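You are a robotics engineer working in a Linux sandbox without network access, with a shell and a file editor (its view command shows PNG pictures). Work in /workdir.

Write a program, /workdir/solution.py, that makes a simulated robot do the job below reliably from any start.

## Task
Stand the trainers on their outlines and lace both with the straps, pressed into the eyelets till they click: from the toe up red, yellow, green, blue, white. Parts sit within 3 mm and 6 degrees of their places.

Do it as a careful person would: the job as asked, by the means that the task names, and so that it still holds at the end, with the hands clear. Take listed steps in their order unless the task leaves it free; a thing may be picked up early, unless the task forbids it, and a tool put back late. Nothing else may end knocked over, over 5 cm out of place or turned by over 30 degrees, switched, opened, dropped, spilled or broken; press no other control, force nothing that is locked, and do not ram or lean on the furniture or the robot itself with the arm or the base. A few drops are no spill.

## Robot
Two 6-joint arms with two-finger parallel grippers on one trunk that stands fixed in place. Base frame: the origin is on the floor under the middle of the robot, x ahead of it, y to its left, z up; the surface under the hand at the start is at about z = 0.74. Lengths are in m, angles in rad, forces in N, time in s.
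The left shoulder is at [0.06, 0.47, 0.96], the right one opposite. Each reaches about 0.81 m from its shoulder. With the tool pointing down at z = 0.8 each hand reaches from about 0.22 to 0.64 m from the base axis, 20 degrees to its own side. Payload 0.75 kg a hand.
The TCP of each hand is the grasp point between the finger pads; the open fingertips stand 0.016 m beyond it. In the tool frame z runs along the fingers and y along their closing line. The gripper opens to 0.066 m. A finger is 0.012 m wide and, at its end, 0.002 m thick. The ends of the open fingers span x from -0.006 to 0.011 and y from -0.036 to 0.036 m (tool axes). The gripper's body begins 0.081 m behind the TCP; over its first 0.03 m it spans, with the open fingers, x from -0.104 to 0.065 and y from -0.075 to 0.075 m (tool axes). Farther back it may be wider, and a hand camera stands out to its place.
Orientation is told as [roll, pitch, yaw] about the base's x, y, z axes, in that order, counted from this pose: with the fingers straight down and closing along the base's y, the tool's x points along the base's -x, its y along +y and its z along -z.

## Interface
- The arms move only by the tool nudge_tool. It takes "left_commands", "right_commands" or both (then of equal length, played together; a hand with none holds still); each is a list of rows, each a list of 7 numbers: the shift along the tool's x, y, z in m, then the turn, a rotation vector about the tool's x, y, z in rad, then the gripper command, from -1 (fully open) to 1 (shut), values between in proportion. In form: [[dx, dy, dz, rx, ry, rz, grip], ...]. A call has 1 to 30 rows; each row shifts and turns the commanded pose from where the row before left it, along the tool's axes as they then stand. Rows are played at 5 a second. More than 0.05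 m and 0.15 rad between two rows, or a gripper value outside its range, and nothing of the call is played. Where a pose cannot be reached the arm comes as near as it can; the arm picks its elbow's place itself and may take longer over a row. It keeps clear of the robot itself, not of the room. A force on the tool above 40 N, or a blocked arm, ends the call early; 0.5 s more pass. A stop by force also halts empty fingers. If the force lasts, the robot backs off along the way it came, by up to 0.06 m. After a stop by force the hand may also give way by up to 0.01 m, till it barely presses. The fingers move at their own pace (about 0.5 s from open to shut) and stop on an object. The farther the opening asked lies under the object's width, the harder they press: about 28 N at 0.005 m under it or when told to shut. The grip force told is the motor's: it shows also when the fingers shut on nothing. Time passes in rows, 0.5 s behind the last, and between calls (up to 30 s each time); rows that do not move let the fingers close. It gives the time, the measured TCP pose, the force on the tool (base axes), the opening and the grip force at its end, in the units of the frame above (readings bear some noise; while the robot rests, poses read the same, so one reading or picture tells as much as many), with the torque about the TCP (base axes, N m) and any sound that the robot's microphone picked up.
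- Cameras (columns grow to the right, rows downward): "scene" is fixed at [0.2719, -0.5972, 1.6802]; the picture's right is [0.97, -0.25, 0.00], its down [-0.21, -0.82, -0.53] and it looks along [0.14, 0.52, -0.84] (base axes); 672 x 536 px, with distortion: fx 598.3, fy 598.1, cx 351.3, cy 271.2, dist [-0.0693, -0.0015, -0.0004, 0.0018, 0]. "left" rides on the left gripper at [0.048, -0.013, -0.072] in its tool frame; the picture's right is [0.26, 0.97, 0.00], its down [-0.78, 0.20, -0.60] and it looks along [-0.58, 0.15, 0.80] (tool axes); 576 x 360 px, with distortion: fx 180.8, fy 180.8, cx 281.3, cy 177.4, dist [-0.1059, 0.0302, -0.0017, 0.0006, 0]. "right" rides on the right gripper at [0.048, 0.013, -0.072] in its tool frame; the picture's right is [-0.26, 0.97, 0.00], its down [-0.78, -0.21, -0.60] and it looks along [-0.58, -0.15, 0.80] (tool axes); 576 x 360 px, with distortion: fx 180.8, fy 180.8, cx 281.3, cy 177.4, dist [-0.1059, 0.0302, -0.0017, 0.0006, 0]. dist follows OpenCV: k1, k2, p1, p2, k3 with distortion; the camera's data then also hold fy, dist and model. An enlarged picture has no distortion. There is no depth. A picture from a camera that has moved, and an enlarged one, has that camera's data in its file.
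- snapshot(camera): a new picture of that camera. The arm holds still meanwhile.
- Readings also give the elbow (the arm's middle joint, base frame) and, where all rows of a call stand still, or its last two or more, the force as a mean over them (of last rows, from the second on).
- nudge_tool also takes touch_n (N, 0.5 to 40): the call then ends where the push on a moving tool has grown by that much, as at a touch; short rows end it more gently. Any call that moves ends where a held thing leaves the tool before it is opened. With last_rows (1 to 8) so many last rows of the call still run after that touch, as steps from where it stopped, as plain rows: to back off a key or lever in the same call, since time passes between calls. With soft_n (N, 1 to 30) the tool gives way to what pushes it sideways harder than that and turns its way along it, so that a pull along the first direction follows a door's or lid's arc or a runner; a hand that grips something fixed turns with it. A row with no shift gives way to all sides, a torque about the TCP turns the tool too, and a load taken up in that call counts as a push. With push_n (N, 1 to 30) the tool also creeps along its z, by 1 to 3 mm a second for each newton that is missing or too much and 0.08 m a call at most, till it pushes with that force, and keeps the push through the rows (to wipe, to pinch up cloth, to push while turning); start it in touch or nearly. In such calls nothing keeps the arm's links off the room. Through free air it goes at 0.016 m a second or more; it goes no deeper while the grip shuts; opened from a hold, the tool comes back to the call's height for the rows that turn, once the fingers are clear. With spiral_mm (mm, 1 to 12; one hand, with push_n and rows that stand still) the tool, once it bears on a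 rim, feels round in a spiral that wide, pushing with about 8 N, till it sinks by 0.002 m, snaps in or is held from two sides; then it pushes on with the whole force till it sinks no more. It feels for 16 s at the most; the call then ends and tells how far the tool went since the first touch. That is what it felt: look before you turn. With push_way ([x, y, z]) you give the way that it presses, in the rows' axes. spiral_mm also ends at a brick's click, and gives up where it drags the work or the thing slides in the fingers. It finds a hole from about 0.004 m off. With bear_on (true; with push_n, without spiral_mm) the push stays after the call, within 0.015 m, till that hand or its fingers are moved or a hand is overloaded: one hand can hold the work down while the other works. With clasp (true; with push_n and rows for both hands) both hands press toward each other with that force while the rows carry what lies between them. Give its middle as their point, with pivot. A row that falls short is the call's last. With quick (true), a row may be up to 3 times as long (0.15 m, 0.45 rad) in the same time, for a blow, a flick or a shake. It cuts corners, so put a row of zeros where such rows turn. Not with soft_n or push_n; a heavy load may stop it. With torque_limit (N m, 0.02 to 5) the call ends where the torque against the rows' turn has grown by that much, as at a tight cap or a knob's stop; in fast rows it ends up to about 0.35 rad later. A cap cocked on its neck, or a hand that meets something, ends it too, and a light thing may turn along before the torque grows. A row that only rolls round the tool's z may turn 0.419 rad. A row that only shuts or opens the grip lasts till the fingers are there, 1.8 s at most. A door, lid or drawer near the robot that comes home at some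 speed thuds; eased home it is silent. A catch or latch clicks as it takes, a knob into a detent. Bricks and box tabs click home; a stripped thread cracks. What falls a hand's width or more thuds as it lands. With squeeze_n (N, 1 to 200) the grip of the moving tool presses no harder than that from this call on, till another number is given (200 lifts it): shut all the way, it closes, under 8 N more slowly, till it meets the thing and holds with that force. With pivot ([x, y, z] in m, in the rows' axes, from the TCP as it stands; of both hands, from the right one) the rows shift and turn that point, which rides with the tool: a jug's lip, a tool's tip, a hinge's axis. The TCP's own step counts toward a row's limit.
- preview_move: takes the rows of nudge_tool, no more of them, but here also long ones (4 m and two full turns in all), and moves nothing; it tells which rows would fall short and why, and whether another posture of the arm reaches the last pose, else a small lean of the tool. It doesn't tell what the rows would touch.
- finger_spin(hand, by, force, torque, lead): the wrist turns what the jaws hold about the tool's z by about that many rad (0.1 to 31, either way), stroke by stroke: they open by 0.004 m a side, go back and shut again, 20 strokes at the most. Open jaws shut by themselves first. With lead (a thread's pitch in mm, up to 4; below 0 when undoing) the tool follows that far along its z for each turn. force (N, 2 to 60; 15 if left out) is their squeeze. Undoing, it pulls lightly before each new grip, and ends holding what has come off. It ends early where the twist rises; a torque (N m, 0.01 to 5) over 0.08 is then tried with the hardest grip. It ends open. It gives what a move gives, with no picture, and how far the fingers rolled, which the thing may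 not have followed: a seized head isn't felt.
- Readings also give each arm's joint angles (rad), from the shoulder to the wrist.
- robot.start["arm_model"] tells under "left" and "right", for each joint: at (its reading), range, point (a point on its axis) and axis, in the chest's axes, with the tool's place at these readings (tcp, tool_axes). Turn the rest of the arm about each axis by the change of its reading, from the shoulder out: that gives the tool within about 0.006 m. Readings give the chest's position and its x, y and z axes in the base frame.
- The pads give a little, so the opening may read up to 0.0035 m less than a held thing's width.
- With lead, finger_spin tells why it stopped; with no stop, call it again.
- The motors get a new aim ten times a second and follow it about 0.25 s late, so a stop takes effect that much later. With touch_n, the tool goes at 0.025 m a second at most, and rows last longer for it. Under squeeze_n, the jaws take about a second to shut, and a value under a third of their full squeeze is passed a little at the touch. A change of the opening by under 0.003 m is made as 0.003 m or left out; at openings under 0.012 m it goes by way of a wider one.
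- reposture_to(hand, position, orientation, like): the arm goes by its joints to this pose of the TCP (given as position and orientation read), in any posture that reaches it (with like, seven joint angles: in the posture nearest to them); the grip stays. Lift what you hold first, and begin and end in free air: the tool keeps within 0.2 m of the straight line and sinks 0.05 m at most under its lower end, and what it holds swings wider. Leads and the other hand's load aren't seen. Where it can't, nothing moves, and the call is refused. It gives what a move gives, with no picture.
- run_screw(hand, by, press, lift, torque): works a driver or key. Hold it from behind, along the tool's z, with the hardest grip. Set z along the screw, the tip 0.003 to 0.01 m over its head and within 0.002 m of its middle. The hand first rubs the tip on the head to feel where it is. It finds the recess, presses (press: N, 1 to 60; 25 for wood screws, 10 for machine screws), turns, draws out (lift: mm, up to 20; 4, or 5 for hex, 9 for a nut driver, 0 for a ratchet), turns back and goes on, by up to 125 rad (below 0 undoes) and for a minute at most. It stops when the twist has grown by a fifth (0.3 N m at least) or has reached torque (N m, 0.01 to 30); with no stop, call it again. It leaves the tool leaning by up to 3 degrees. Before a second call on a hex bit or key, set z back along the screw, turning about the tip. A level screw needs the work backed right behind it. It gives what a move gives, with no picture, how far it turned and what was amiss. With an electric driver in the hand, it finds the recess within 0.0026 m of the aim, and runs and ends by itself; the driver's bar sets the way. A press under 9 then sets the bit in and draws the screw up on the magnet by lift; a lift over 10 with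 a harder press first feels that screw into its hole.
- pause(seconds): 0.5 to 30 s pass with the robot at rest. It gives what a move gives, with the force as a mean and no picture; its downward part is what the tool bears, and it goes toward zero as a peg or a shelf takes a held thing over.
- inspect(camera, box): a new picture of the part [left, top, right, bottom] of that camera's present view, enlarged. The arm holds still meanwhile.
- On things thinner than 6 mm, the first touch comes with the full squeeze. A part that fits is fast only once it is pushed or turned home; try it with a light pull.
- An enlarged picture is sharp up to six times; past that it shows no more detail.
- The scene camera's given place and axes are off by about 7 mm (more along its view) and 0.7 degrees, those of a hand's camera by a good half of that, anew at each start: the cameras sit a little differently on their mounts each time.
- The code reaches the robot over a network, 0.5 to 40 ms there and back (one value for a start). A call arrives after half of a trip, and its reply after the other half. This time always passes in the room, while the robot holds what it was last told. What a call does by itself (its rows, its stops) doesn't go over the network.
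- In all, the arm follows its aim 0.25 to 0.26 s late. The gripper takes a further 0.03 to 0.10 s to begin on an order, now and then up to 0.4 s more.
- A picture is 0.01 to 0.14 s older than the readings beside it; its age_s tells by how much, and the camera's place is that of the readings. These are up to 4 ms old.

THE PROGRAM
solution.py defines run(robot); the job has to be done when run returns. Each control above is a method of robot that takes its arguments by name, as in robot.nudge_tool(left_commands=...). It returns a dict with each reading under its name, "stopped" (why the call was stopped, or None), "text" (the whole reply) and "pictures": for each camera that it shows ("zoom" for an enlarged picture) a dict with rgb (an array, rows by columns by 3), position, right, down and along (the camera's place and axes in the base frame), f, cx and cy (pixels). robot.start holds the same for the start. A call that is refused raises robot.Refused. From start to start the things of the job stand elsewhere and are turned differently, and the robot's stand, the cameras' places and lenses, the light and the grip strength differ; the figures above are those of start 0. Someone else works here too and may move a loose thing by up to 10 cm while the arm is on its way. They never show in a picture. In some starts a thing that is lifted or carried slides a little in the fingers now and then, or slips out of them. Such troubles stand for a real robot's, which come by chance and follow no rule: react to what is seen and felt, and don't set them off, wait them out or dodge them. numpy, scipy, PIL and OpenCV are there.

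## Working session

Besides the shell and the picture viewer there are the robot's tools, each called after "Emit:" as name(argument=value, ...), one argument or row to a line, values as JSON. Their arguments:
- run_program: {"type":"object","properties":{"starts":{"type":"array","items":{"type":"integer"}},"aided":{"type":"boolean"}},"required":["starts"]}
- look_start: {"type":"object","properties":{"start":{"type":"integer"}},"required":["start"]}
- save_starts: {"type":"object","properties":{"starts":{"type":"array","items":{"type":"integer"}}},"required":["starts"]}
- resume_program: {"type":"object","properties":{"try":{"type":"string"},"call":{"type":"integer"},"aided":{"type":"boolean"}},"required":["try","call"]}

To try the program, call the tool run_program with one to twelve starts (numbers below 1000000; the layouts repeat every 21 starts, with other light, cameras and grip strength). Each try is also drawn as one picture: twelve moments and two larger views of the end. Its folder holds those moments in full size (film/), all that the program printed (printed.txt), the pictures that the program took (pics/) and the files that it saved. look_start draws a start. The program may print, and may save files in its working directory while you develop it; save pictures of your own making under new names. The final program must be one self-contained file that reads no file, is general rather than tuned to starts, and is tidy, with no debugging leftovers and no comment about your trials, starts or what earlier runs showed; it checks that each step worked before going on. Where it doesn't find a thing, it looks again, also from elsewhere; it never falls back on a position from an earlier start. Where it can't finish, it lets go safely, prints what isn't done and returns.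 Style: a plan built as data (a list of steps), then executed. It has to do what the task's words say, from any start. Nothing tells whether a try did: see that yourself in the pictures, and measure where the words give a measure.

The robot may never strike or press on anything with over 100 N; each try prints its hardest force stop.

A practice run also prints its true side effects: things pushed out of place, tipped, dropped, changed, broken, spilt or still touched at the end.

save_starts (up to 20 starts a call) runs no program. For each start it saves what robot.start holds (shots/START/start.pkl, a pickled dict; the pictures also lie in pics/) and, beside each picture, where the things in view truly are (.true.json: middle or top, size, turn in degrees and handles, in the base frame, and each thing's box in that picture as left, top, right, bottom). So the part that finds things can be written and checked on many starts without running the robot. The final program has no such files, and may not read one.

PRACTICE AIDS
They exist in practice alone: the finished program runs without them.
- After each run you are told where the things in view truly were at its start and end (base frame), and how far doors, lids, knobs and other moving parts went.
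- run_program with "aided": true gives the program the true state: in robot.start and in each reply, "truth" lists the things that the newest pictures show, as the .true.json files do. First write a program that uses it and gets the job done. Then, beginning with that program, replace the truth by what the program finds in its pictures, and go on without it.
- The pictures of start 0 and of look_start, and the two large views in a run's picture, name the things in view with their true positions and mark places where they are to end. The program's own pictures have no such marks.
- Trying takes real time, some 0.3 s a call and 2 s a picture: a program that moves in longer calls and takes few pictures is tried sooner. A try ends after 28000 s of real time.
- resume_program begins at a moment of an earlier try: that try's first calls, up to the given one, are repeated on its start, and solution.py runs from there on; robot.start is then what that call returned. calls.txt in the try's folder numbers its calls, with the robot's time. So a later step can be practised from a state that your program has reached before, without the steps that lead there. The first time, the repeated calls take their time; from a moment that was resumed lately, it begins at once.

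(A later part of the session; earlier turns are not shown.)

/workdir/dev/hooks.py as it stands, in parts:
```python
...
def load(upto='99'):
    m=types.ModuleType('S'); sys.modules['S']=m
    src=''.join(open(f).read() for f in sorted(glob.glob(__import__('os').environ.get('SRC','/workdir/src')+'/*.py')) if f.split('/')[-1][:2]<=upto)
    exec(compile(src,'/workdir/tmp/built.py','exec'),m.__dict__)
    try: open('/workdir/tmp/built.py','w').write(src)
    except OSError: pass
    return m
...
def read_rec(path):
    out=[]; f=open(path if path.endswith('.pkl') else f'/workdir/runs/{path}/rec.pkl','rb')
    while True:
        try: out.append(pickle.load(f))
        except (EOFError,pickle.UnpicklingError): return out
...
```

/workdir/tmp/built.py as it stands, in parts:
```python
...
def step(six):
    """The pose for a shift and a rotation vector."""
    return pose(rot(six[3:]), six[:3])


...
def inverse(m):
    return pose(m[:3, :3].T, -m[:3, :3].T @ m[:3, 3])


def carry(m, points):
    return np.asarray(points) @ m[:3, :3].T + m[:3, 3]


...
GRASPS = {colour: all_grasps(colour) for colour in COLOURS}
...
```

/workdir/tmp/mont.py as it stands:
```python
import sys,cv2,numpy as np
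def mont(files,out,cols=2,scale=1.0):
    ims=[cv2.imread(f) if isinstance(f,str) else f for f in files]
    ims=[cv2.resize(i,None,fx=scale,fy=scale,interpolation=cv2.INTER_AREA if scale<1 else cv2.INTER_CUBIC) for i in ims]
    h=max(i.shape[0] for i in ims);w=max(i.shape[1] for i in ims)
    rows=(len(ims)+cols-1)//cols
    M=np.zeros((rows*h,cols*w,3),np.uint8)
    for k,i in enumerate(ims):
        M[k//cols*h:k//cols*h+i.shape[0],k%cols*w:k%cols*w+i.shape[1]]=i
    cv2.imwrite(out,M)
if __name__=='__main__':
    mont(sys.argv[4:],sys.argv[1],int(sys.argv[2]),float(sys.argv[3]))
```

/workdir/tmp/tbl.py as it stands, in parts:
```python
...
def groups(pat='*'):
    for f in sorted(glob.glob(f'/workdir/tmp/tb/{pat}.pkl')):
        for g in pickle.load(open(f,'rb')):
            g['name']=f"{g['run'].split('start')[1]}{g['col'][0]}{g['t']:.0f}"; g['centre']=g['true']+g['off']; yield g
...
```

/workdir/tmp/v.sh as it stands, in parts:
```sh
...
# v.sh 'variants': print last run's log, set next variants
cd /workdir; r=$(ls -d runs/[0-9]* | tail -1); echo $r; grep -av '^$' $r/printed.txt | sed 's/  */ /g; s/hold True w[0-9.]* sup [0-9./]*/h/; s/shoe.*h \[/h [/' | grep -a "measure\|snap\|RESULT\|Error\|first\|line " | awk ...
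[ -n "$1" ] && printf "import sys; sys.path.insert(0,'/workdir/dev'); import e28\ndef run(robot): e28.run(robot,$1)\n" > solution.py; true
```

```bash
cd /workdir; n=$(grep -an "checkpoint 12 " /tmp/y.txt | cut -d: -f1); sed -n "$((n+36)),$((n+62))p" /tmp/y.txt | cut -c1-170 | sed 's/hold True //'; echo; grep -av '^\s*$' runs/100_start217/printed.txt | tail -n +150 | grep -a "FAILED\|pop\|snap\|thud" | cut -c1-120 | head; python3 - <<'E'
import sys; sys.path.insert(0,'/workdir/dev')
from hooks import *
R=read_rec('100_start217')
for n,kw,r in R:
    if n=='inspect' and 266<r.get('t',0)<284:
        print(round(r['t'],1),[(t['name'][:8],np.round(np.array(t['centre'])*1e3).tolist(),t['yaw'],t['tilt']) for t in r['truth'] if t['name'].startswith(('red','yellow','washed left')) and t['centre'][1]<0])
E
```

```text
469s track True sup 0.99/138 [  0.1  -0.3 -11.3] [0.3 0.1 0.7]
472s pinch True w6.4
473s ease 30 -> 35.1
473s check_w6.4 sup 0.98/86 [-0.1  0.5 -0.9] [ 0.2  0.  -0.4]
473s lift True w6.4
483s check_w6.4 sup 0.97/78 [-0.2  0.4 -0.3] [-0.  -1.1 -0.3]
489s ease 24 -> 29.7
489s put_aside True [0.314 0.105 0.744] yaw120 up[0.87 0.5  0.01]
491s find [ 0.4  0.7 -1.8] [ 0.2  0.1 -0.1]
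494s confirm True sup 0.96/170 [0.315 0.103 0.745] yaw119 up[ 0.87  0.49 -0.  ]
   grasp L-ends slant54 lean0 flip1 askew0 trouble 0.00 kerb -50.0 jams 0
499s track True sup 0.98/275 [  0.3  -1.7 -43.2] [-0.   0.2  0.3]
500s track True sup 0.97/277 [  0.3  -0.6 -22.9] [0.1 0.2 0. ]
501s track True sup 0.97/272 [  0.2  -0.1 -12.6] [ 0.1  0.2 -0. ]
504s pinch True w14.7
505s ease 30 -> 27.7
505s check_w14.7 sup 0.98/297 [ 0.2 -0.5 -2.1] [-0.2 -0.6  0.4]
505s lift True w14.7
510s measure [-0.8 10.2 24.7] [-1.4  1.  -0. ] shoe [ 2.7  1.4 -1. ] [ 0.2 -0.6  0.2] w14.7 sup 0.75/178 [ 0.4 -2.7 -1.4] [-2.4  0.5  1.2]
512s measure [1.3 3.9 7.9] [-1.1 -0.6 -1.4] shoe [ 2.7  1.5 -1.3] [ 0.2 -0.6  0.3] w14.4 sup 0.92/282 [ 0.  -4.9 -4.2] [-4.2  0.1  0.2]
512s thread False [1.3 3.9 7.9] [-1.1 -0.6 -1.4] F[-14.8  20.    2.2]
519s note left thud, thud, thud stopped in row 25 (left hand): the held thing left the tool; the commanded pose is now the F [-1.3  3.2  0.4]
519s check_hold False w0.0 nofit [ 0.  -4.9 -4.2] [-4.2  0.1  0.2]
519s put_aside False [0.319 0.238 0.839] yaw-0 up[-0.01 -1.    0.01]
526s seek_near False [0.319 0.238 0.74 ]
529s scene_hints green strap of the right trainer [[(0.536), (0.548)], [(0.728), (0.445)], [(0.412), (0.516)], [(0.559), (0.525)]]
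536s seek_near False [0.536 0.548 0.757]

318s note right thud stopped in row 28 (right hand): the held thing left the tool; the commanded pose is now th F [ 0.7 
370s put_aside FAILED a move was stopped: stopped in row 6 (right hand): the force on the tool passed its limit at 40 N 
ATTEMPT FAILED a move was stopped: stopped in row 6 (right hand): the force on the tool passed its limit at 40 N (the re
ATTEMPT FAILED the yellow strap of the left trainer was not found
ATTEMPT FAILED the yellow strap of the left trainer was not found
STEP FAILED ('lace', 'left', 'yellow') the yellow strap of the left trainer was not found
```

```bash
cd /workdir; cat > tmp/wp5.py <<'E'
import glob,re,sys,numpy as np
out=[]
for f in sorted(glob.glob('runs/100*/printed.txt')):
    L=[l.rstrip() for l in open(f,errors='ignore') if l.strip()]
    for i,l in enumerate(L):
        if 's press None' in l:
            stop='passed its limit' in L[i-1]; snap='snap' in L[i-1]+L[i-2]
            r=[]
            for x in L[i+1:i+3]:
                e=re.search(r's ease (\S+) -> (\S+)',x)
                if not e: break
                r.append(float(e.group(2)))
            if r and (snap or 'pinch' in L[i-1]+L[i-2]): out.append((stop,snap,r[0],sum(r),len(r)))
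A=np.array(out,float)
for stop in (0,1):
  for snap in (0,1):
    B=A[(A[:,0]==stop)&(A[:,1]==snap)]
    if len(B): print('stop',stop,'snap',snap,len(B),'first',np.percentile(B[:,2],[5,50,90,100]).round(1),'total',np.percentile(B[:,3],[5,50,90,100]).round(1),'two',(B[:,4]==2).mean().round(2))
print('--- unfit cases')
for f in sorted(glob.glob('runs/0[6-9]*/printed.txt')+glob.glob('runs/1*/printed.txt')):
    if f[5:8] in('098','096','085','083'): continue
    L=[l.rstrip() for l in open(f,errors='ignore') if l.strip()]
    for i,l in enumerate(L):
        if 's thread False' in l and 'measure None' not in L[i-1]:
            m=re.search(r'(shoe|BLIND).*(w\S+) sup \S+ (.*)',L[i-1])
            nxt=[x for x in L[i+1:i+8] if 'put_aside' in x or 'left the tool' in x]
            print(f[5:-12],l[:5],m.groups() if m else L[i-1][:50],'|',nxt[0][5:32] if nxt else None)
E
python3 tmp/wp5.py | cut -c1-170; python3 - <<'E'
import sys,glob; sys.path.insert(0,'/workdir/dev')
from hooks import *
from collections import Counter
C=Counter()
for f in sorted(glob.glob('/workdir/runs/100_*/rec.pkl'))[:10]:
    for n,kw,r in read_rec(f):
        if r.get('heard') or ('heard' in r.get('text','') and n!='nudge_tool'): C[n,str(r.get('heard'))]+=1
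print(C)
E
```

```text
stop 0 snap 0 9 first [0.1 0.3 2.6 5.9] total [0.  1.2 3.8 5.9] two 0.89
stop 0 snap 1 90 first [-0.1  0.2  1.6  5. ] total [0.  1.  3.1 7.3] two 0.94
stop 1 snap 0 8 first [-0.5  0.3  4.3  5.1] total [0.3 3.8 4.3 5.1] two 0.75
stop 1 snap 1 1 first [0.8 0.8 0.8 0.8] total [6.2 6.2 6.2 6.2] two 1.0
--- unfit cases
060_start56 965s  ('BLIND', 'w14.7', '[-0.1 -4.9  5.2] [14.   0.2  0.5]') | note left  stopped in row 5
060_start56 1201s 1201s ease 8 -> 6.9 |  put_aside FAILED a move wa
062_start46 654s  ('shoe', 'w14.7', '[-0.2 -2.7 -0.7] [-3.4 -0.7  1.9]') | put_aside True [ 0.378 -0.2
062_start55 894s  ('BLIND', 'w14.8', '[-0.  -1.8  3. ] [ 7.4  0.9 -2.4]') | put_aside True [0.416 0.208
062_start60 243s  ('BLIND', 'w14.8', '[-0.  -3.9 -1.5] [-9.4 -1.5  0.1]') | note right  stopped in row 
072_start64 462s  ('shoe', 'w14.8', '[ 0.5 -4.1  1.3] [-19.9  -3.    3.7]') | put_aside False [0.427 0.16
074_start134 1041s 1041s ease 8 -> 7.5 |  put_aside True [0.361 0.15
075_start148 483s  ('shoe', 'w14.9', '[-0.  -5.3  2.9] [-26.4   0.6  -0.1]') | put_aside False [0.43  0.16
075_start148 622s  ('shoe', 'w14.9', '[-0.1 -4.4  1.8] [-20.6  -0.6   0.8]') | put_aside False [ 0.381 -0.
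075_start148 876s  876s ease 8 -> 19.8 | put_aside False [ 0.381 -0.
099_start201 222s  ('shoe', 'w14.9', '[-0.1  1.4 -3.1] [ 3.1 -0.1  1.1]') | put_aside True [ 0.474 -0.2
099_start201 1208s ('BLIND', 'w14.9', '[-0.3 -1.4 -1.5] [-1.   2.1 -0.9]') |  put_aside True [0.364 0.16
099_start202 763s  763s ease 8 -> 8.7 | put_aside True [ 0.388 -0.2
099_start202 898s  ('BLIND', 'w14.8', '[-0.4 -0.4 -1. ] [-0.7  0.8  0.3]') | put_aside True [0.378 0.208
099_start204 634s  ('shoe', 'w14.8', '[ 0.  -5.3 -0.6] [-5.7 -0.3 -0.4]') | put_aside True [ 0.378 -0.2
099_start205 776s  ('BLIND', 'w15.0', '[-0.6  9.7 -0.9] [18.1  3.6 -1.8]') | note right thud stopped in 
099_start206 457s  ('shoe', 'w14.7', '[ 0.1  0.1 -0.2] [14.7 -0.3 -0.1]') | put_aside True [0.435 0.175
099_start206 593s  ('shoe', 'w14.7', '[ 0.2 -3.8 -1.3] [-2.1  0.4 -1.1]') | put_aside True [0.368 0.209
099_start209 760s  ('BLIND', 'w14.8', '[-0.2 -0.2 -0.8] [-0.6  0.2 -0.2]') | put_aside True [0.336 0.169
100_start214 512s  ('shoe', 'w14.4', '[ 0.  -4.9 -4.2] [-4.2  0.1  0.2]') | note left thud, thud, thud 
100_start215 1015s ('shoe', 'w14.7', '[-0.1  1.7 -0.9] [-8.2 -0.4  0.9]') |  put_aside False [ 0.535 -0
100_start217 310s  ('BLIND', 'w14.9', '[-0.5  3.3 -0.1] [22.2 -0.3 -3.5]') | note right thud stopped in 
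Counter({('nudge_tool', 'snap'): 91, ('nudge_tool', 'pop'): 4, ('nudge_tool', 'thud'): 2, ('nudge_tool', 'thud, thud, thud'): 1})
```

```bash
cd /workdir; cat src/75_grasps.py | head -70; grep -n "BLOCK\b" src/20_shapes.py | head -3; grep -n "clicks" src/*.py dev/tracer.py dev/e24.py dev/e30.py | cut -c1-150
```

```text
# ------------------------------------------------------------------ grasps

class Grasp:
    """Where the tip goes in a strap's axes, and where it sits once the fingers have shut.

    A grasp that laces can carry the strap straight into the eyelets; with any
    other the strap is first laid where such a grasp is possible.
    """

    def __init__(self, held, width, laces=False, cost=0.0, askew=(0, 0)):
        self.held, self.width, self.laces, self.cost = held, width, laces, cost
        yaw, roll = askew
        self.tip = pose(rot(Y * yaw) @ held[:3, :3] @ rot(X * roll), held[:3, 3])


def slanted(slant, flip):
    """A tip that closes along a strap, slanted from over it toward its side, and its pad's points in millimetres."""
    low = 4.95 * abs(np.cos(slant)) - 4.07
    tip = frame([0, -np.sin(slant), -np.cos(slant)], flip * X, [0, low * MM, 0])
    back, across = np.mgrid[0:12:25j, 0:1:41j].reshape(2, -1)
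    pad = np.c_[(9.9 + 0.538 * back) * across - 4.95 - 0.339 * back, 0 * back, -back]
    return tip, carry(tip, pad * MM).T / MM


def by_the_ends(slant, flip):
    """Pinch the block's ends just above the band."""
    tip, (_, y, z) = slanted(slant, flip)
    band = 6.6 + 1.7 * np.sqrt(np.maximum(1 - (y / 3.23) ** 2, 0))
    return shift(Z * MM * ((band - z)[abs(y) < 3.23].max() + 0.2)) @ tip


def by_the_pin(x, slant, flip):
    """Pinch a pin of a fallen strap just under its head."""
    tip, (_, y, z) = slanted(slant, flip)
    return shift([x, 0, -MM * (z[abs(y) < 3.9].max() + 0.3)]) @ tip


def across_the_block(down, closing, lean):
    """Pinch two long faces of the block, leaning along the strap."""
    depth = 4.07 - 4.95 * abs(np.sin(lean)) if down[1] else 1.5
    return frame(down * np.cos(lean) + X * np.sin(lean), closing,
                 BLOCK + MM * (down * depth + X * 2.5 * np.sin(lean)))


def by_the_band(end, flip, lean):
    """Pinch the band of a lying strap between the block and a head."""
    slope = rot(Y * end * 12 * DEG)
    return frame(slope @ [np.sin(lean), -np.cos(lean), 0], flip * slope[:, 2],
                 MM * np.array([15 * end, 4.95 * abs(np.sin(lean)) - 4.07, 5.5]))


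def all_grasps(colour):
    length, width, height = 2 * BLOCK_HALF
    grasps = [Grasp(by_the_ends(slant * DEG, flip), length, True, cost) for slant, flip, cost in (
        (54, 1, 0), (50, 1, 0.01), (60, 1, 0.02), (46, 1, 0.03), (66, 1, 0.1), (54, -1, 0.15), (46, -1, 0.2))]
    for flip in (1, -1):
        plain = [(by_the_ends(slant * DEG, flip), length, 0.0008 * abs(slant - 75))
                 for slant in (0, 25, 44, 54, 66, 78, 90, 102)]
        for lean in (0, -15, 15, -28, 28, -38, 38, -46, 46):
            plain += [(across_the_block(-Y, flip * Z, lean * DEG), height, 0.0008 * abs(lean)),
                      (across_the_block(-Z, flip * Y, lean * DEG), width, 0.0008 * abs(lean)),
                      (across_the_block(Z, flip * Y, lean * DEG), width, 0.0008 * abs(lean))]
        plain += [(by_the_band(end, flip, lean * DEG), 3.4 * MM, 0.15 + 0.002 * abs(lean))
                  for end in (1, -1) for lean in (0, -12, 12)]
        plain += [(by_the_pin(end * PIN_SPAN[colour] / 2, slant * DEG, flip), 2.9 * MM, 0.15 + 0.001 * abs(slant - 95))
                  for end in (1, -1) for slant in (60, 70, 90, 105, 120, 135, 155, 180)]
        grasps += [Grasp(held, size, False, 0.3 + cost + (abs(yaw) + (1.5 if size > 3 * MM else 4) * abs(roll)) / 100,
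                         (yaw * DEG, roll * DEG))
                   for held, size, cost in plain for yaw in (0, -15, 15) for roll in (0, -10, 10)]
    return grasps
9:BLOCK = np.array([0, 0, 9.56]) * MM
85:    lumps = [BLOCK + np.vstack([corner * [i, j, k]
105:    return strap @ pose(rot(vector), BLOCK) @ shift(-BLOCK)
src/40_arm.py:33:        self.offsets, self.calibrated, self.clicks, self.pops = np.zeros(6), False, 0, 0
src/40_arm.py:88:        self.clicks += heard.count("snap") - heard.count("pop")
src/80_strap.py:12:        self.jams, self.clicks_before, self.tried, self.laid = 0, 0, [], []
src/80_strap.py:423:        for guess in [trainer.pose] + [self.trainer_under(self.pose)] * (self.clicks > 0):
src/80_strap.py:427:                                 and (self.clicks <= 0 or np.hypot(*moved[:2]) < 6.5 * MM))
src/80_strap.py:449:    def clicks(self):
src/80_strap.py:451:        return self.arm.clicks - self.clicks_before
src/80_strap.py:464:        arm, clicks = self.arm, self.clicks
src/80_strap.py:472:            fast = off[2] < (3.5 if self.clicks > 0 else 0.7) * MM
src/80_strap.py:474:            fast = self.clicks > 0
src/80_strap.py:477:            if self.measure() is not None and not self.eyelets_seen and self.clicks >= clicks:
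src/80_strap.py:479:        return fast and self.clicks >= clicks
src/80_strap.py:502:        self.clicks_before = self.arm.clicks
src/80_strap.py:505:            self.clicks_before = self.arm.clicks - 1
src/80_strap.py:508:        self.eyelets_missing, self.clicks_before = True, self.arm.clicks
src/80_strap.py:512:            if not self.line_up() or self.clicks < 0:
src/80_strap.py:515:                self.clicks_before = self.arm.clicks
src/90_main.py:66:        return sum(trainer.arm.clicks - len(trainer.laced) for trainer in self.trainers.values()) < 0
src/90_main.py:95:                    trainer.arm.clicks = len(trainer.laced)
dev/tracer.py:86:    wrap(S.Cell,'missing',lambda r,c,side:f'{side} {r} clicks {[t.arm.clicks for t in c.trainers.values()]}')
```

```bash
cd /workdir; python3 - <<'E'
import sys; sys.path.insert(0,'/workdir/dev')
from hooks import *
S=load()
for g in S.GRASPS['red'][:7]: print(g.held[:3,3]*1e3, S.carry(S.inverse(g.held),S.BLOCK)*1e3)
g=S.GRASPS['red'][0]
for six in ([0,-4.9,-4.2,-4.2,.1,.2],[0,-5.3,-.6,-5.7,0,0],[0,-5.3,2.9,-26.4,0,0],[0,-3.8,-1.3,-2.1,0,0],[0,-2.7,-.7,-3.4,0,0],[0,1.4,-3.1,3.1,0,0],[0,-2.7,-1.4,-2.4,0,0]):
    held=S.inverse(S.step(np.r_[np.array(six[:3])*1e-3,np.radians(six[3:])]))@g.held
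    print(six,(held[:3,3]*1e3).round(1),(S.carry(S.inverse(held),S.BLOCK)*1e3).round(1))
E
grep -n "def ch\|check_hold" -A3 dev/tracer.py | head -20
```

```text
[ 0.     -1.1605 12.2338] [2.8453 0.     0.6328]
[ 0.     -0.8882 11.7889] [2.2784 0.     0.7523]
[ 0.     -1.595  12.7225] [3.5363 0.     0.1999]
[ 0.     -0.6314 11.2017] [1.6196 0.     0.6862]
[ 0.     -2.0567 13.0219] [ 3.9991  0.     -0.4708]
[ 0.     -1.1605 12.2338] [-2.8453  0.      0.6328]
[ 0.     -0.6314 11.2017] [-1.6196  0.      0.6862]
[0, -4.9, -4.2, -4.2, 0.1, 0.2] [-0.   2.5 16.7] [3.8 0.  6.5]
[0, -5.3, -0.6, -5.7, 0, 0] [ 0.   2.8 13.2] [0.8 0.  4.5]
[0, -5.3, 2.9, -26.4, 0, 0] [ 0.  -0.4 10.2] [0.7 0.  0.4]
[0, -3.8, -1.3, -2.1, 0, 0] [ 0.   2.1 13.6] [1.9 0.  4.2]
[0, -2.7, -0.7, -3.4, 0, 0] [ 0.   0.8 13. ] [2.2 0.  2.8]
[0, 1.4, -3.1, 3.1, 0, 0] [ 0.  -1.7 15.4] [5.9 0.  1.7]
[0, -2.7, -1.4, -2.4, 0, 0] [ 0.   1.  13.7] [2.6 0.  3.3]
74:    wrap(S.Strap,'check_hold',hold)
75-    wrap(S.Arm,'is_free',lambda r,a,t,*x:None if r else f'False {where(S,t)}')
76-    wrap(S.Arm,'ease',lambda r,a,w,s:f'{w[2]*1e3:.0f} -> {r*1e3:.1f}' if abs(w[2])>1.5*(abs(w[0])+abs(w[1])) else None)
77-    for n in ('pinch','lift','lever','withstands_pull','drag'): wrap(S.Strap,n,lambda r,s,*g:f'{r} w{s.arm.opening*1e3:.1f}')
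```

```bash
cd /workdir; ls src; wc -l src/*; cat src/80_strap.py
```

```text
10_geometry.py
20_shapes.py
30_vision.py
40_arm.py
50_calibration.py
60_spotting.py
70_trainer.py
75_grasps.py
80_strap.py
90_main.py
   116 src/10_geometry.py
   179 src/20_shapes.py
   283 src/30_vision.py
   370 src/40_arm.py
    46 src/50_calibration.py
   201 src/60_spotting.py
   204 src/70_trainer.py
    91 src/75_grasps.py
   547 src/80_strap.py
   165 src/90_main.py
  2202 total
# ------------------------------------------------------------------ straps

class Strap:
    """One strap on its way from the table into its trainer's eyelets."""

    def __init__(self, trainer, colour):
        self.trainer, self.colour, self.arm, self.cell = trainer, colour, trainer.arm, trainer.cell
        self.name = f"{colour} strap of the {trainer.name}"
        self.solid, self.row = STRAPS[colour], COLOURS.index(colour)
        self.pose = self.held = self.kerbs = self.lever_way = None
        self.across = OUTLINES_APART / 2
        self.jams, self.clicks_before, self.tried, self.laid = 0, 0, [], []
        self.disturbed = self.eyelets_seen = self.eyelets_missing = False

    @property
    def seat(self):
        """The strap's pose once it has clicked in."""
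        return self.trainer.pose @ self.trainer.seats[self.colour]

    # Finding it

    def is_fair_game(self, strap):
        """Whether a place is within this arm's share of the table; only what fell can be on the board."""
        x, y, z = between(self.trainer.place, strap)[:3] * [1, self.arm.side, 1]
        on_board = abs(x) < 0.17 and y < 0.06
        return y > -(self.across if z < 0.035 else 0.06) and x < 0.24 and (self.disturbed or not on_board)

    def is_over_trainer(self):
        return self.pose is not None and (abs(between(self.trainer.place, self.pose)[:3] - 0.13 * Z)
                                          < [0.17, 0.07, 0.095]).all()

    def is_at_seat(self, strap, within=6 * MM):
        return gap(self.seat, strap) < within and min(
            angle(self.seat, end) for end in (strap, strap @ HALF_TURN)) < 14 * DEG

    def is_in_eyelets(self, strap):
        """Whether its pins are in the eyelets, where a loose strap leans toward the toe."""
        off = between(self.seat, strap if strap[:3, 0] @ self.seat[:3, 0] > 0 else strap @ HALF_TURN)
        return np.linalg.norm(off[:3]) < 8 * MM and abs(off[3]) < 45 * DEG and np.hypot(*off[4:]) < 14 * DEG

    def trainer_under(self, strap):
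        """The trainer's pose if the strap, at this pose, is fast in it."""
        return shift(strap[:3, 3] - carry(self.seat, SEAT_SLIP)) @ self.trainer.pose

    def look_at_seat(self):
        """Fit the strap in its eyelets; if it stands there, that also tells where the trainer is."""
        picture = self.arm.look(carry(self.seat, self.solid.points), 0.018).plain
        moved = slide(picture, self.solid, self.colour, self.seat, 0.007)
        moved = picture.pose[:3, :2] @ moved / picture.pixels_per_metre(self.seat[:3, 3])
        fit = fit_threaded(picture, self.colour, [self.seat, shift(moved) @ self.seat, self.seat @ LEANING])
        if fit.support > 0.6 and self.is_at_seat(fit.pose, 9 * MM):
            self.trainer.pose = self.trainer_under(fit.pose)
        return fit

    def is_seated(self, fit=None):
        fit = fit or self.look_at_seat()
        return fit.support > 0.25 and self.is_at_seat(fit.pose)

    def scene_hints(self, afresh):
        """Where the scene camera suggests such a strap, the likeliest first."""
        scene, hints = self.cell.survey(afresh), []
        near = carry(self.trainer.place_in_scene, [-0.05, self.arm.side * 0.17, TABLE - BOARD])
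        for score, guesses in spot_straps(scene, self.colour, near, 0.45, FALLEN if self.disturbed else RESTS):
            strap = inverse(self.trainer.to_scene) @ guesses[0]
            if self.is_fair_game(strap) and len(hints) < 10:
                score += fit_resting(scene, self.colour, guesses[:3]).support
                score += 0.2 * self.cell.ground.surrounds(guesses[0][:3, 3])
                outward = self.arm.side * between(self.trainer.place, strap)[1]
                hints.append((score + 3 * min(outward, 0.04), strap[:3, 3]))
        return [place for _, place in sorted(hints, key=lambda hint: -hint[0])]

    def places_to_look(self):
        """Where it last was, where the scene camera suggests, and then all round; with the ways it may rest there."""
        on_trainer, rests = (self.seat[:3, 3], TUMBLED), ASTRAY if self.disturbed else RESTS
        if self.is_over_trainer():
            yield on_trainer
        if self.pose is None:
            yield from ((place, rests) for place in self.scene_hints(False)[:1])
        else:
            yield np.r_[self.pose[:2, 3], TABLE], rests
        yield from ((place, rests) for place in self.scene_hints(True)[:3])
        if self.disturbed:
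            yield on_trainer
        for x, y in ((0.12, 0.18), (0.08, 0.35), (-0.07, 0.33), (-0.07, 0.17), (-0.24, 0.33),
                     (-0.24, 0.15), (-0.25, -0.03), (-0.1, 0), (0.1, 0)):
            yield carry(self.trainer.place, [x, self.arm.side * y, TABLE - BOARD]), rests

    def sightings(self, picture, place, radius, rests):
        """Fits of what may be the strap near a place, the likeliest first."""
        def fit(guesses):
            if self.jams and gap(guesses[0], self.pose) < 0.03:
                guesses = guesses + [turned(self.pose, -X * roll * DEG) for roll in (0, 12, 25)]
            return fit_resting(picture, self.colour, guesses, self.disturbed)

        if self.disturbed:
            spots = spot_straps(picture, self.colour, place, radius, rests, 0)[:8]
            return sorted((fit(guesses) for _, guesses in spots), key=lambda fit: -fit.support)[:4]
        return (fit(guesses) for _, guesses in spot_straps(picture, self.colour, place, radius, rests)[:4])

    def confirm(self, strap):
        """Take a closer look at what may be the strap; True if it is."""
        picture = self.arm.look(strap[:3, 3], 0.05)
        fit = fit_resting(picture, self.colour, [strap], self.disturbed)
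        if fit.support < 0.6 or fit.count < 60 or not has_ends(picture, self.colour, fit.pose):
            return False
        self.pose, self.kerbs = fit.pose, Kerbs(picture, fit.pose[:3, 3])
        self.look_round()
        return True

    def scan(self, place, radius, probes):
        """Learn from the hand's camera what stands round a place; the probes are points that are mostly bare."""
        to_scene = self.trainer.to_scene
        picture = self.arm.look(place, radius)
        picture.pose = to_scene @ picture.pose
        self.cell.ground.carve(picture, carry(to_scene, probes))

    def look_round(self):
        """See what stands round a strap on the table or a rack, where the scene camera cannot."""
        place, points = self.pose[:3, 3], carry(self.trainer.to_scene @ self.pose, self.solid.points)
        if place[2] < RACK + 0.02 and self.cell.ground.height(points).max() > 0.06:
            self.scan(place, 0.14, place + (0.6 if self.is_on_table() else 1.6) * SURROUNDINGS)

    def hover_over(self, place):
        away = place - self.arm.shoulder
        return self.arm.view(place, 10 * DEG, np.arctan2(away[1], away[0]), 0.2, lead=10 * DEG)

    def seek_near(self, place, rests):
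        """Look down on a place; True if the strap is there or thereabouts."""
        if not self.hover_over(place):
            return False
        for radius in (0.05, 0.14):
            for fit in self.sightings(self.arm.look(place, radius), place, radius + 0.04, rests):
                if fit.support > 0.4 and self.is_fair_game(fit.pose) and self.confirm(fit.pose):
                    return True
        return False

    def find(self):
        """Find the strap, on this arm's half of the table if it is there."""
        if self.is_over_trainer() and self.trainer.view():
            fit = self.look_at_seat()
            if self.is_seated(fit):
                self.pose = self.seat
                return
            if fit.support > 0.5 and self.is_in_eyelets(fit.pose):
                self.pose = fit.pose
                return
        for across in (self.across, 0.18):
            self.across = across
            if any(self.seek_near(*spot) for spot in self.places_to_look()):
                return
        raise Failed(f"the {self.name} was not found")

    def track(self):
        """Measure the resting strap again from close by; False if it is no longer there."""
        picture = self.arm.look(carry(self.pose, self.solid.points), 0.012)
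        block = carry(self.pose, BLOCK)
        moved = picture.project(block) + slide(picture, self.solid, self.colour, self.pose, 0.009)
        guess = shift(picture.on_level([moved], block[2])[0] - block) @ self.pose
        if self.is_in_eyelets(self.pose):
            fit = fit_threaded(picture, self.colour, [guess])
        else:
            fit = fit_resting(picture, self.colour, [guess], self.disturbed)
        if fit.support < 0.5:
            return False
        self.pose = fit.pose
        return True

    # Taking it

    def trouble(self, tip):
        """How badly the hand would sit at a pose: near the arm's limits, or deep in what may stand there."""
        if tip[2, 2] > -np.cos(57 * DEG):
            return np.inf
        strain = self.arm.strain(tip) + self.arm.strain(tip @ shift(-Z * 0.045))
        if strain == np.inf:
            return strain
        points = carry(self.trainer.to_scene @ tip, REACHING)
        room = points[:, 2] - TABLE - self.cell.ground.height(points)
        return 0.15 * strain + 10 * np.maximum(0.008 - room, 0).sum()

    def lacing_strain(self, held):
        return sum(self.arm.strain(shift(Z * height) @ self.seat @ held) for height in (0, 0.03))

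    def lacing_grasps(self):
        """The grasps that can set this strap into its eyelets, each with its cost."""
        costs = {grasp: grasp.cost + 0.3 * self.lacing_strain(grasp.held) for grasp in GRASPS[self.colour]
                 if grasp.laces}
        return {grasp: cost for grasp, cost in costs.items() if cost < np.inf}

    def cheapest_free(self, options):
        """Of options (cost, tips, ...), the cheapest at whose tips the arm keeps clear of the robot itself."""
        def is_free(tip):
            if len(blocked) > 40 or any(gap(tip, other) < 0.02 and angle(tip, other) < 0.25 for other in blocked):
                return False
            if self.arm.is_free(tip @ shift(-Z * 0.045), shift(-Z * 0.003) @ tip):
                return True
            blocked.append(tip)
            return False

        blocked = []
        for option in sorted((option for option in options if option[0] < np.inf), key=lambda option: option[0]):
            if all(map(is_free, option[1])):
                return option
        raise Failed(f"the {self.name} is out of reach")

    def rolls(self, strap, held):
        """Poses of the tip that roll a jammed strap a little farther over, as far as the hand can go."""
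        most = min(16 * DEG, 55 * DEG + np.arcsin(strap[2, 1]))
        tips = (turned(strap, -X * roll) @ held for roll in np.linspace(0, most, 9)[1:])
        return list(takewhile(lambda tip: self.trouble(tip) < np.inf, tips))

    def lever_cost(self, strap, grasp):
        """How ill a fork or poke suits: it should roll the strap over the rack, always the same way, within reach."""
        if grasp in POKES:
            return -4.45 if strap[2, 1] < -0.2 else np.inf
        cost = -0.1 * len(self.rolls(strap, grasp.tip))
        if self.lever_way is not None:
            return cost - 2 - 2 * (self.lever_way @ strap[:3, 1] > 0)
        ahead = carry(strap, lattice([-0.03, 0.008, 0], [0.03, 0.03, 0], 0.004))
        return (cost - 2 - 3 * (self.kerbs.inside(ahead) > 0).mean()
                + min(self.trouble(turned(strap, -X * 40 * DEG) @ grasp.tip), 1))

    def choose_grasp(self):
        """The best grasp; the strap's pose is turned end for end if that suits it."""
        def option(strap, grasp, cost):
            tip = strap @ grasp.tip
            cost += self.trouble(tip)
            if cost < np.inf:
                if self.kerbs and strap[2, 3] < TABLE + 0.011:
                    intrusion = self.kerbs.intrusion(carry(tip, FINGER_ENDS[grasp.width]))
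                    cost += np.interp(intrusion / MM, [-2.5, 1.5, 14], [0, 0.8, 25])
                cost += (0.5 + 0.2 * cost) * sum(gap(tip, other) < 0.01 and angle(tip, other) < 25 * DEG
                                                 for other in self.tried)
                if grasp in FORKS + POKES:
                    cost += self.lever_cost(strap, grasp) - 0.5 * (self.jams - 1)
            return cost, [tip], strap, grasp

        costs = self.lacing_grasps()
        if not self.is_at_seat(self.pose):
            narrowest = 0.012 if self.is_in_eyelets(self.pose) else 0
            toll = 2.5 * self.is_over_trainer()
            costs |= {grasp: grasp.cost + toll * (grasp.width < 5 * MM) for grasp in GRASPS[self.colour]
                      if not grasp.laces and grasp.width > narrowest}
        if self.jams and self.is_on_rack() and self.pose[2, 2] > 0.72:
            costs |= {grasp: grasp.cost for grasp in FORKS + POKES}
        ends = [self.seat] if self.is_at_seat(self.pose) else [self.pose, self.pose @ HALF_TURN]
        _, _, self.pose, grasp = self.cheapest_free(option(strap, *entry) for strap in ends for entry in costs.items())
        return grasp

    def close_in(self, grasp, opening):
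        """Bring the fingers to the strap, looking as they go; False if that did not work."""
        arm = self.arm
        arm.set_opening(opening)
        for back, go in ((0.045, arm.travel), (0.024, arm.move), (0.013, arm.move), (0.009, arm.move)):
            if attempt(go, self.pose @ grasp.tip @ shift(-Z * back)) or not self.track():
                return False
            off = between(self.pose @ grasp.tip @ shift(-Z * back), arm.tip)
            miss, blocked = np.hypot(*off[:2]), off[2] < -0.015
            if blocked:
                return False
            if back < 0.02 and miss < 1.6 * MM:
                break
        if miss > 4 * MM:
            return False
        target = shift(-Z * MM) @ self.pose @ grasp.tip @ shift(Z * 0.5 * MM)
        arm.follow(arm.line(target, 0.004), rest=1, learn=False)
        return True

    def pinch(self, grasp):
        """Shut the fingers on the strap; False if that did not work."""
        arm = self.arm
        if not self.close_in(grasp, grasp.width + PLAY):
            return False
        arm.work_fingers(0)
        self.held = grasp.held
        return arm.holds() and grasp.width - 3 * MM < arm.opening < max(grasp.width + 1.5 * MM, 8.5 * MM)

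    def check_hold(self, doubt=spread([0.5, 1, 1], [4, 1.5, 1.5]), also=()):
        """See how the strap sits in the fingers; the picture, or None if it has gone."""
        arm = self.arm
        self.pose = arm.tip @ inverse(self.held)
        if not arm.holds():
            return None
        picture = arm.look(np.vstack([carry(self.pose, self.solid.points), *also]), 0.008).plain
        fit = fit_held(picture, self.colour, self.pose, doubt)
        if fit.support > 0.4:
            self.pose = fit.pose
            self.held = inverse(self.pose) @ arm.tip
        picture.hide(self.solid, self.pose)
        return picture

    def is_on_table(self):
        return self.pose[2, 3] < RACK - 0.006

    def is_on_rack(self):
        return -0.006 < self.pose[2, 3] - RACK < 0.012

    def lift(self):
        """Pull gently upward for as long as the strap comes along; False if it is jammed or has gone."""
        arm = self.arm
        if self.is_over_trainer():
            arm.ease(0.01 * unit(self.pose[:3, 2] * [1, 1, 0] + 0.5 * Z), 0.004)
        for _ in range(5):
            rise = arm.ease(Z * min(0.03 + 0.003 * self.jams, 0.045), 0.008)
            if rise < 0.004 or not arm.holds():
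                break
            if rise > 0.02:
                return self.check_hold(spread([1, 2, 2], [8, 3, 3])) is not None
        self.jams += self.is_on_rack()
        return False

    def lever(self):
        """Roll the hand, with the block between the fingers, and push it sideways."""
        arm, self.lever_way = self.arm, self.pose[:3, 1]
        tips = self.rolls(self.pose, inverse(self.pose) @ arm.tip) or [arm.tip]
        arm.follow([arm.joints_for(tip) for tip in tips], rest=1, learn=False)
        arm.shove(unit(self.pose[:3, :3] @ [0, 1, -0.15]))

    def poke(self, grasp):
        """Push a strap that already leans farther over, with the shut fingers."""
        arm = self.arm
        if self.close_in(grasp, 0):
            arm.shove(unit(self.pose[:3, 1] + arm.tip[:3, 2]))
            arm.ease(-0.02 * arm.tip[:3, 2], 0.008)

    def drag(self, grasp):
        """Draw a strap that is hard to get at over the table, toward open ground."""
        def clutter(way):
            passed = [carry(self.trainer.to_scene @ shift(way * part) @ self.pose, self.solid.points)
                      for part in (0.3, 0.6, 1)]
            return (self.cell.ground.height(np.vstack(passed)).mean()
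                    + 0.002 * self.trouble(shift(way) @ self.pose @ grasp.tip))

        start = self.arm.tip
        self.arm.ease(min(0.035 * circle(16), key=clutter), 0.006)
        self.pose = shift((self.arm.tip - start)[:3, 3] * [1, 1, 0]) @ self.pose

    def take(self):
        """Pinch the strap and, unless it stands in its eyelets, lift it; False if that did not work."""
        grasp = self.choose_grasp()
        tip, jams = self.pose @ grasp.tip, self.jams
        if grasp in POKES:
            self.poke(grasp)
        pinched = grasp not in POKES and self.pinch(grasp)
        if len(self.tried) > 2 and self.is_on_table() and self.arm.grip == 1:
            self.drag(grasp)
        if pinched:
            self.disturbed = True
            if grasp in FORKS and self.jams > 1:
                self.lever()
            if self.is_at_seat(self.pose) or self.lift():
                return True
        if self.jams == jams:
            self.tried.append(tip)
        return False

    def ways_to_lay(self, place, yaw):
        """Poses in which the held strap can be left, each with a toll: on its side, or about to keel over."""
        turns = [(toll, flat(*place, yaw) @ pose(rot(X * roll * DEG)) @ end)
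                 for roll, toll in ((90, 0), (55, 0.3), (125, 0.3), (30, 0.4)) for end in (np.eye(4), HALF_TURN)]
        anyhow = frame(-Z, heading(yaw), place) @ inverse(self.held)
        for toll, strap in turns + [(2.0, anyhow)]:
            lowest = min(carry(strap, self.solid.points)[:, 2].min(), (strap @ self.held)[2, 3])
            yield toll, shift(Z * (TABLE - lowest)) @ strap

    def bare_places(self):
        """Places near the board where the table has been seen bare, each with a toll."""
        for x, y in lattice([-0.28, 0.03], [-0.02, 0.24], 0.036):
            place = carry(self.trainer.place, [x, self.arm.side * y, 0]) * [1, 1, 0]
            around = carry(self.trainer.to_scene, place + np.vstack([circle(12) * r for r in (0.015, 0.03, 0.045)]))
            clutter = 30 * self.cell.ground.height(around).mean()
            used = sum(np.linalg.norm(place - other) < 0.05 for other in self.laid)
            if clutter < 0.5:
                yield place, clutter + 0.1 * np.hypot(x + 0.1, y - 0.13) + 0.2 * used

    def places_aside(self):
        """Ways to leave the held strap on bare table, where it can be taken for lacing even if it rolls a little."""
        grasps = self.lacing_grasps()
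        for (place, place_toll), yaw in product(self.bare_places(), np.arange(0, 360, 20) * DEG):
            lying = flat(*place, yaw) @ LYING
            cost, again = min(((cost + self.trouble(end @ grasp.tip), end @ grasp.tip)
                               for grasp, cost in grasps.items() for end in (lying, lying @ HALF_TURN)),
                              key=lambda entry: entry[0])
            for toll, strap in self.ways_to_lay(place, yaw) if cost < np.inf else ():
                tips = [shift(-0.015 * unit(place)) @ again, strap @ self.held]
                yield cost + place_toll + toll + self.trouble(tips[1]), tips, strap

    def put_aside(self):
        """Leave the held strap where it can be taken for lacing; whether its pose is still known."""
        arm = self.arm
        middle = carry(self.trainer.place, [-0.16, arm.side * 0.12, TABLE - BOARD])
        if len(list(self.bare_places())) < 25 and self.hover_over(middle):
            self.scan(middle, 0.17, middle + 1.6 * SURROUNDINGS)
        _, _, strap = self.cheapest_free(self.places_aside())
        arm.travel(shift(Z * 0.02) @ strap @ self.held)
        self.laid.append(strap[:3, 3] * [1, 1, 0])
        self.jams, self.tried, self.kerbs, self.lever_way = 0, [], None, None
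        if self.check_hold() is None:
            return False
        arm.follow(arm.line(shift(-Z * MM) @ strap @ self.held, 0.005), rest=1, learn=False)
        self.pose = arm.tip @ inverse(self.held)
        self.pose[2, 3] = strap[2, 3]
        arm.release()
        return abs(strap[2, 1]) > 0.98 and abs(strap[2, 0]) < 0.03

    # Lacing it

    def is_fit_to_lace(self):
        """Whether the strap is held squarely, by its block's ends, with the eyelets to come in view."""
        slant = np.arctan2(-self.held[1, 2], -self.held[2, 2])
        return (38 * DEG < slant < 69 * DEG and abs(self.held[0, 1]) > np.cos(10 * DEG) and self.held[1, 3] < 2 * MM
                and self.arm.opening > 0.012 and self.lacing_strain(self.held) < np.inf)

    def measure(self):
        """See the held strap and the eyelets together; its shift and turn from its seat, or None.

        A trainer that hangs on its strap can pass for one that stands a row of eyelets farther on.
        """
        trainer = self.trainer
        picture = self.check_hold(also=carry(trainer.pose, trainer.eyelets.pairs[self.row:self.row + 3]))
        if picture is None:
            return None
        for guess in [trainer.pose] + [self.trainer_under(self.pose)] * (self.clicks > 0):
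            fit = trainer.fit(picture, guess, spread(4, 0.7))
            moved = carry(fit.pose, trainer.middle) - carry(trainer.pose, trainer.middle)
            self.eyelets_seen = (fit.support > 0.55 and fit.count > 20 and between(trainer.place, fit.pose)[2] < 8 * MM
                                 and (self.clicks <= 0 or np.hypot(*moved[:2]) < 6.5 * MM))
            if self.eyelets_seen:
                trainer.pose, self.eyelets_missing = fit.pose, False
                break
        return between(self.seat, self.pose)

    def lead_to(self, before, above, go=None, **options):
        """Move the held strap to a place before and above its seat, in millimetres, and measure."""
        (go or self.arm.move)(self.seat @ shift(MM * np.array([0, before, above])) @ self.held, **options)
        return self.measure()

    def line_up(self):
        """Bring the pins to just over the eyelets; False if the strap has gone or sits badly."""
        for before, above in ((4, 17), (0, 12), (0, 11), (0, 10.5), (0, 10)):
            off = self.lead_to(before, above, stride=0.004)
            if off is None or not self.is_fit_to_lace():
                return False
            if self.eyelets_seen and np.hypot(*off[:2]) < 1.3 * MM and abs(off[5]) < 1.5 * DEG:
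                break
        return not self.eyelets_missing

    @property
    def clicks(self):
        """1 once this strap has clicked in, -1 if another one has popped out instead."""
        return self.arm.clicks - self.clicks_before

    def press(self, force):
        """Push the threaded strap down, firmly and in one go, and a little toward the heel as the eyelets slope."""
        arm = self.arm
        arm.play([arm.aim + arm.leads_for(force * (0.2 * self.trainer.pose[:3, 0] - Z), arm.joints)] * 2)
        arm.rest()

    def withstands_pull(self, aside, level):
        """Try the strap with a pull, up and aside, and ease off again to a level if it stays in.

        The pull is kept short, so that the trainer cannot rise over its pegs.
        """
        arm, clicks = self.arm, self.clicks
        goal = np.r_[arm.tip[:2, 3], level] + aside
        for height in (0.003, 0.008):
            arm.ease(goal + Z * height - arm.tip[:3, 3], 0.004)
            if arm.tip[2, 3] > level + 2.5 * MM:
                break
        off = self.measure()
        if off is not None and self.eyelets_seen:
            fast = off[2] < (3.5 if self.clicks > 0 else 0.7) * MM
        else:
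            fast = self.clicks > 0
        if fast:
            arm.ease(-Z * (max(arm.tip[2, 3] - level, 0) + MM), 0.004)
            if self.measure() is not None and not self.eyelets_seen and self.clicks >= clicks:
                self.trainer.pose = self.trainer_under(self.pose)
        return fast and self.clicks >= clicks

    def secure(self):
        """Try the pressed strap and let go; False, with the strap drawn out, if it is not fast.

        The last strap also serves to draw the trainer into the middle of its outline.
        """
        trainer, aside, level = self.trainer, np.zeros(3), self.arm.tip[2, 3]
        for tolerance in np.linspace(1, 2, 7) * MM:
            if not self.withstands_pull(aside, level):
                self.arm.ease(Z * 0.008, 0.004)
                return False
            if len(trainer.laced) < len(COLOURS) - 1 or np.linalg.norm(trainer.way_home()) < tolerance:
                break
            aside = 0.7 * aside + trainer.way_home()
        self.arm.release()
        return True

    def thread(self):
        """Lower the pins into the eyelets and press the strap home; False if that did not work.

        A strap that already stands in them counts as fast unless it is seen or heard to come out.
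        """
        self.clicks_before = self.arm.clicks
        if self.is_at_seat(self.pose):
            self.press(24)
            self.clicks_before = self.arm.clicks - 1
            if self.secure():
                return True
        self.eyelets_missing, self.clicks_before = True, self.arm.clicks
        if self.lead_to(12, 26, self.arm.travel) is None:
            return False
        for force in (20, 22, 24, 24, 28):
            if not self.line_up() or self.clicks < 0:
                return False
            if self.eyelets_seen:
                self.clicks_before = self.arm.clicks
            off = self.lead_to(0, -1.5, stride=0.003, learn=False)
            if off is None:
                return False
            threaded = np.hypot(*off[:2]) < 2.6 * MM and off[2] < 4 * MM and abs(off[3]) < 8 * DEG
            self.press(force if threaded else 0)
            if self.secure():
                return True
        return False

    def lace(self):
        """Take the strap, set it into its eyelets and press it home; it is laid aside if another one pops out."""
        known = False
        for _ in range(14):
            if not known:
                self.find()
            taken = self.take()
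            if taken and self.is_fit_to_lace() and self.thread():
                self.trainer.laced.append(self.colour)
                return
            known = False
            if taken and self.arm.holds():
                known = self.put_aside()
                if self.eyelets_missing:
                    self.eyelets_missing = known = False
                    self.trainer.stand()
            if self.arm.grip == 1:
                self.arm.release()
            if self.cell.has_popped():
                return
        raise Failed(f"the {self.name} is not laced")
```

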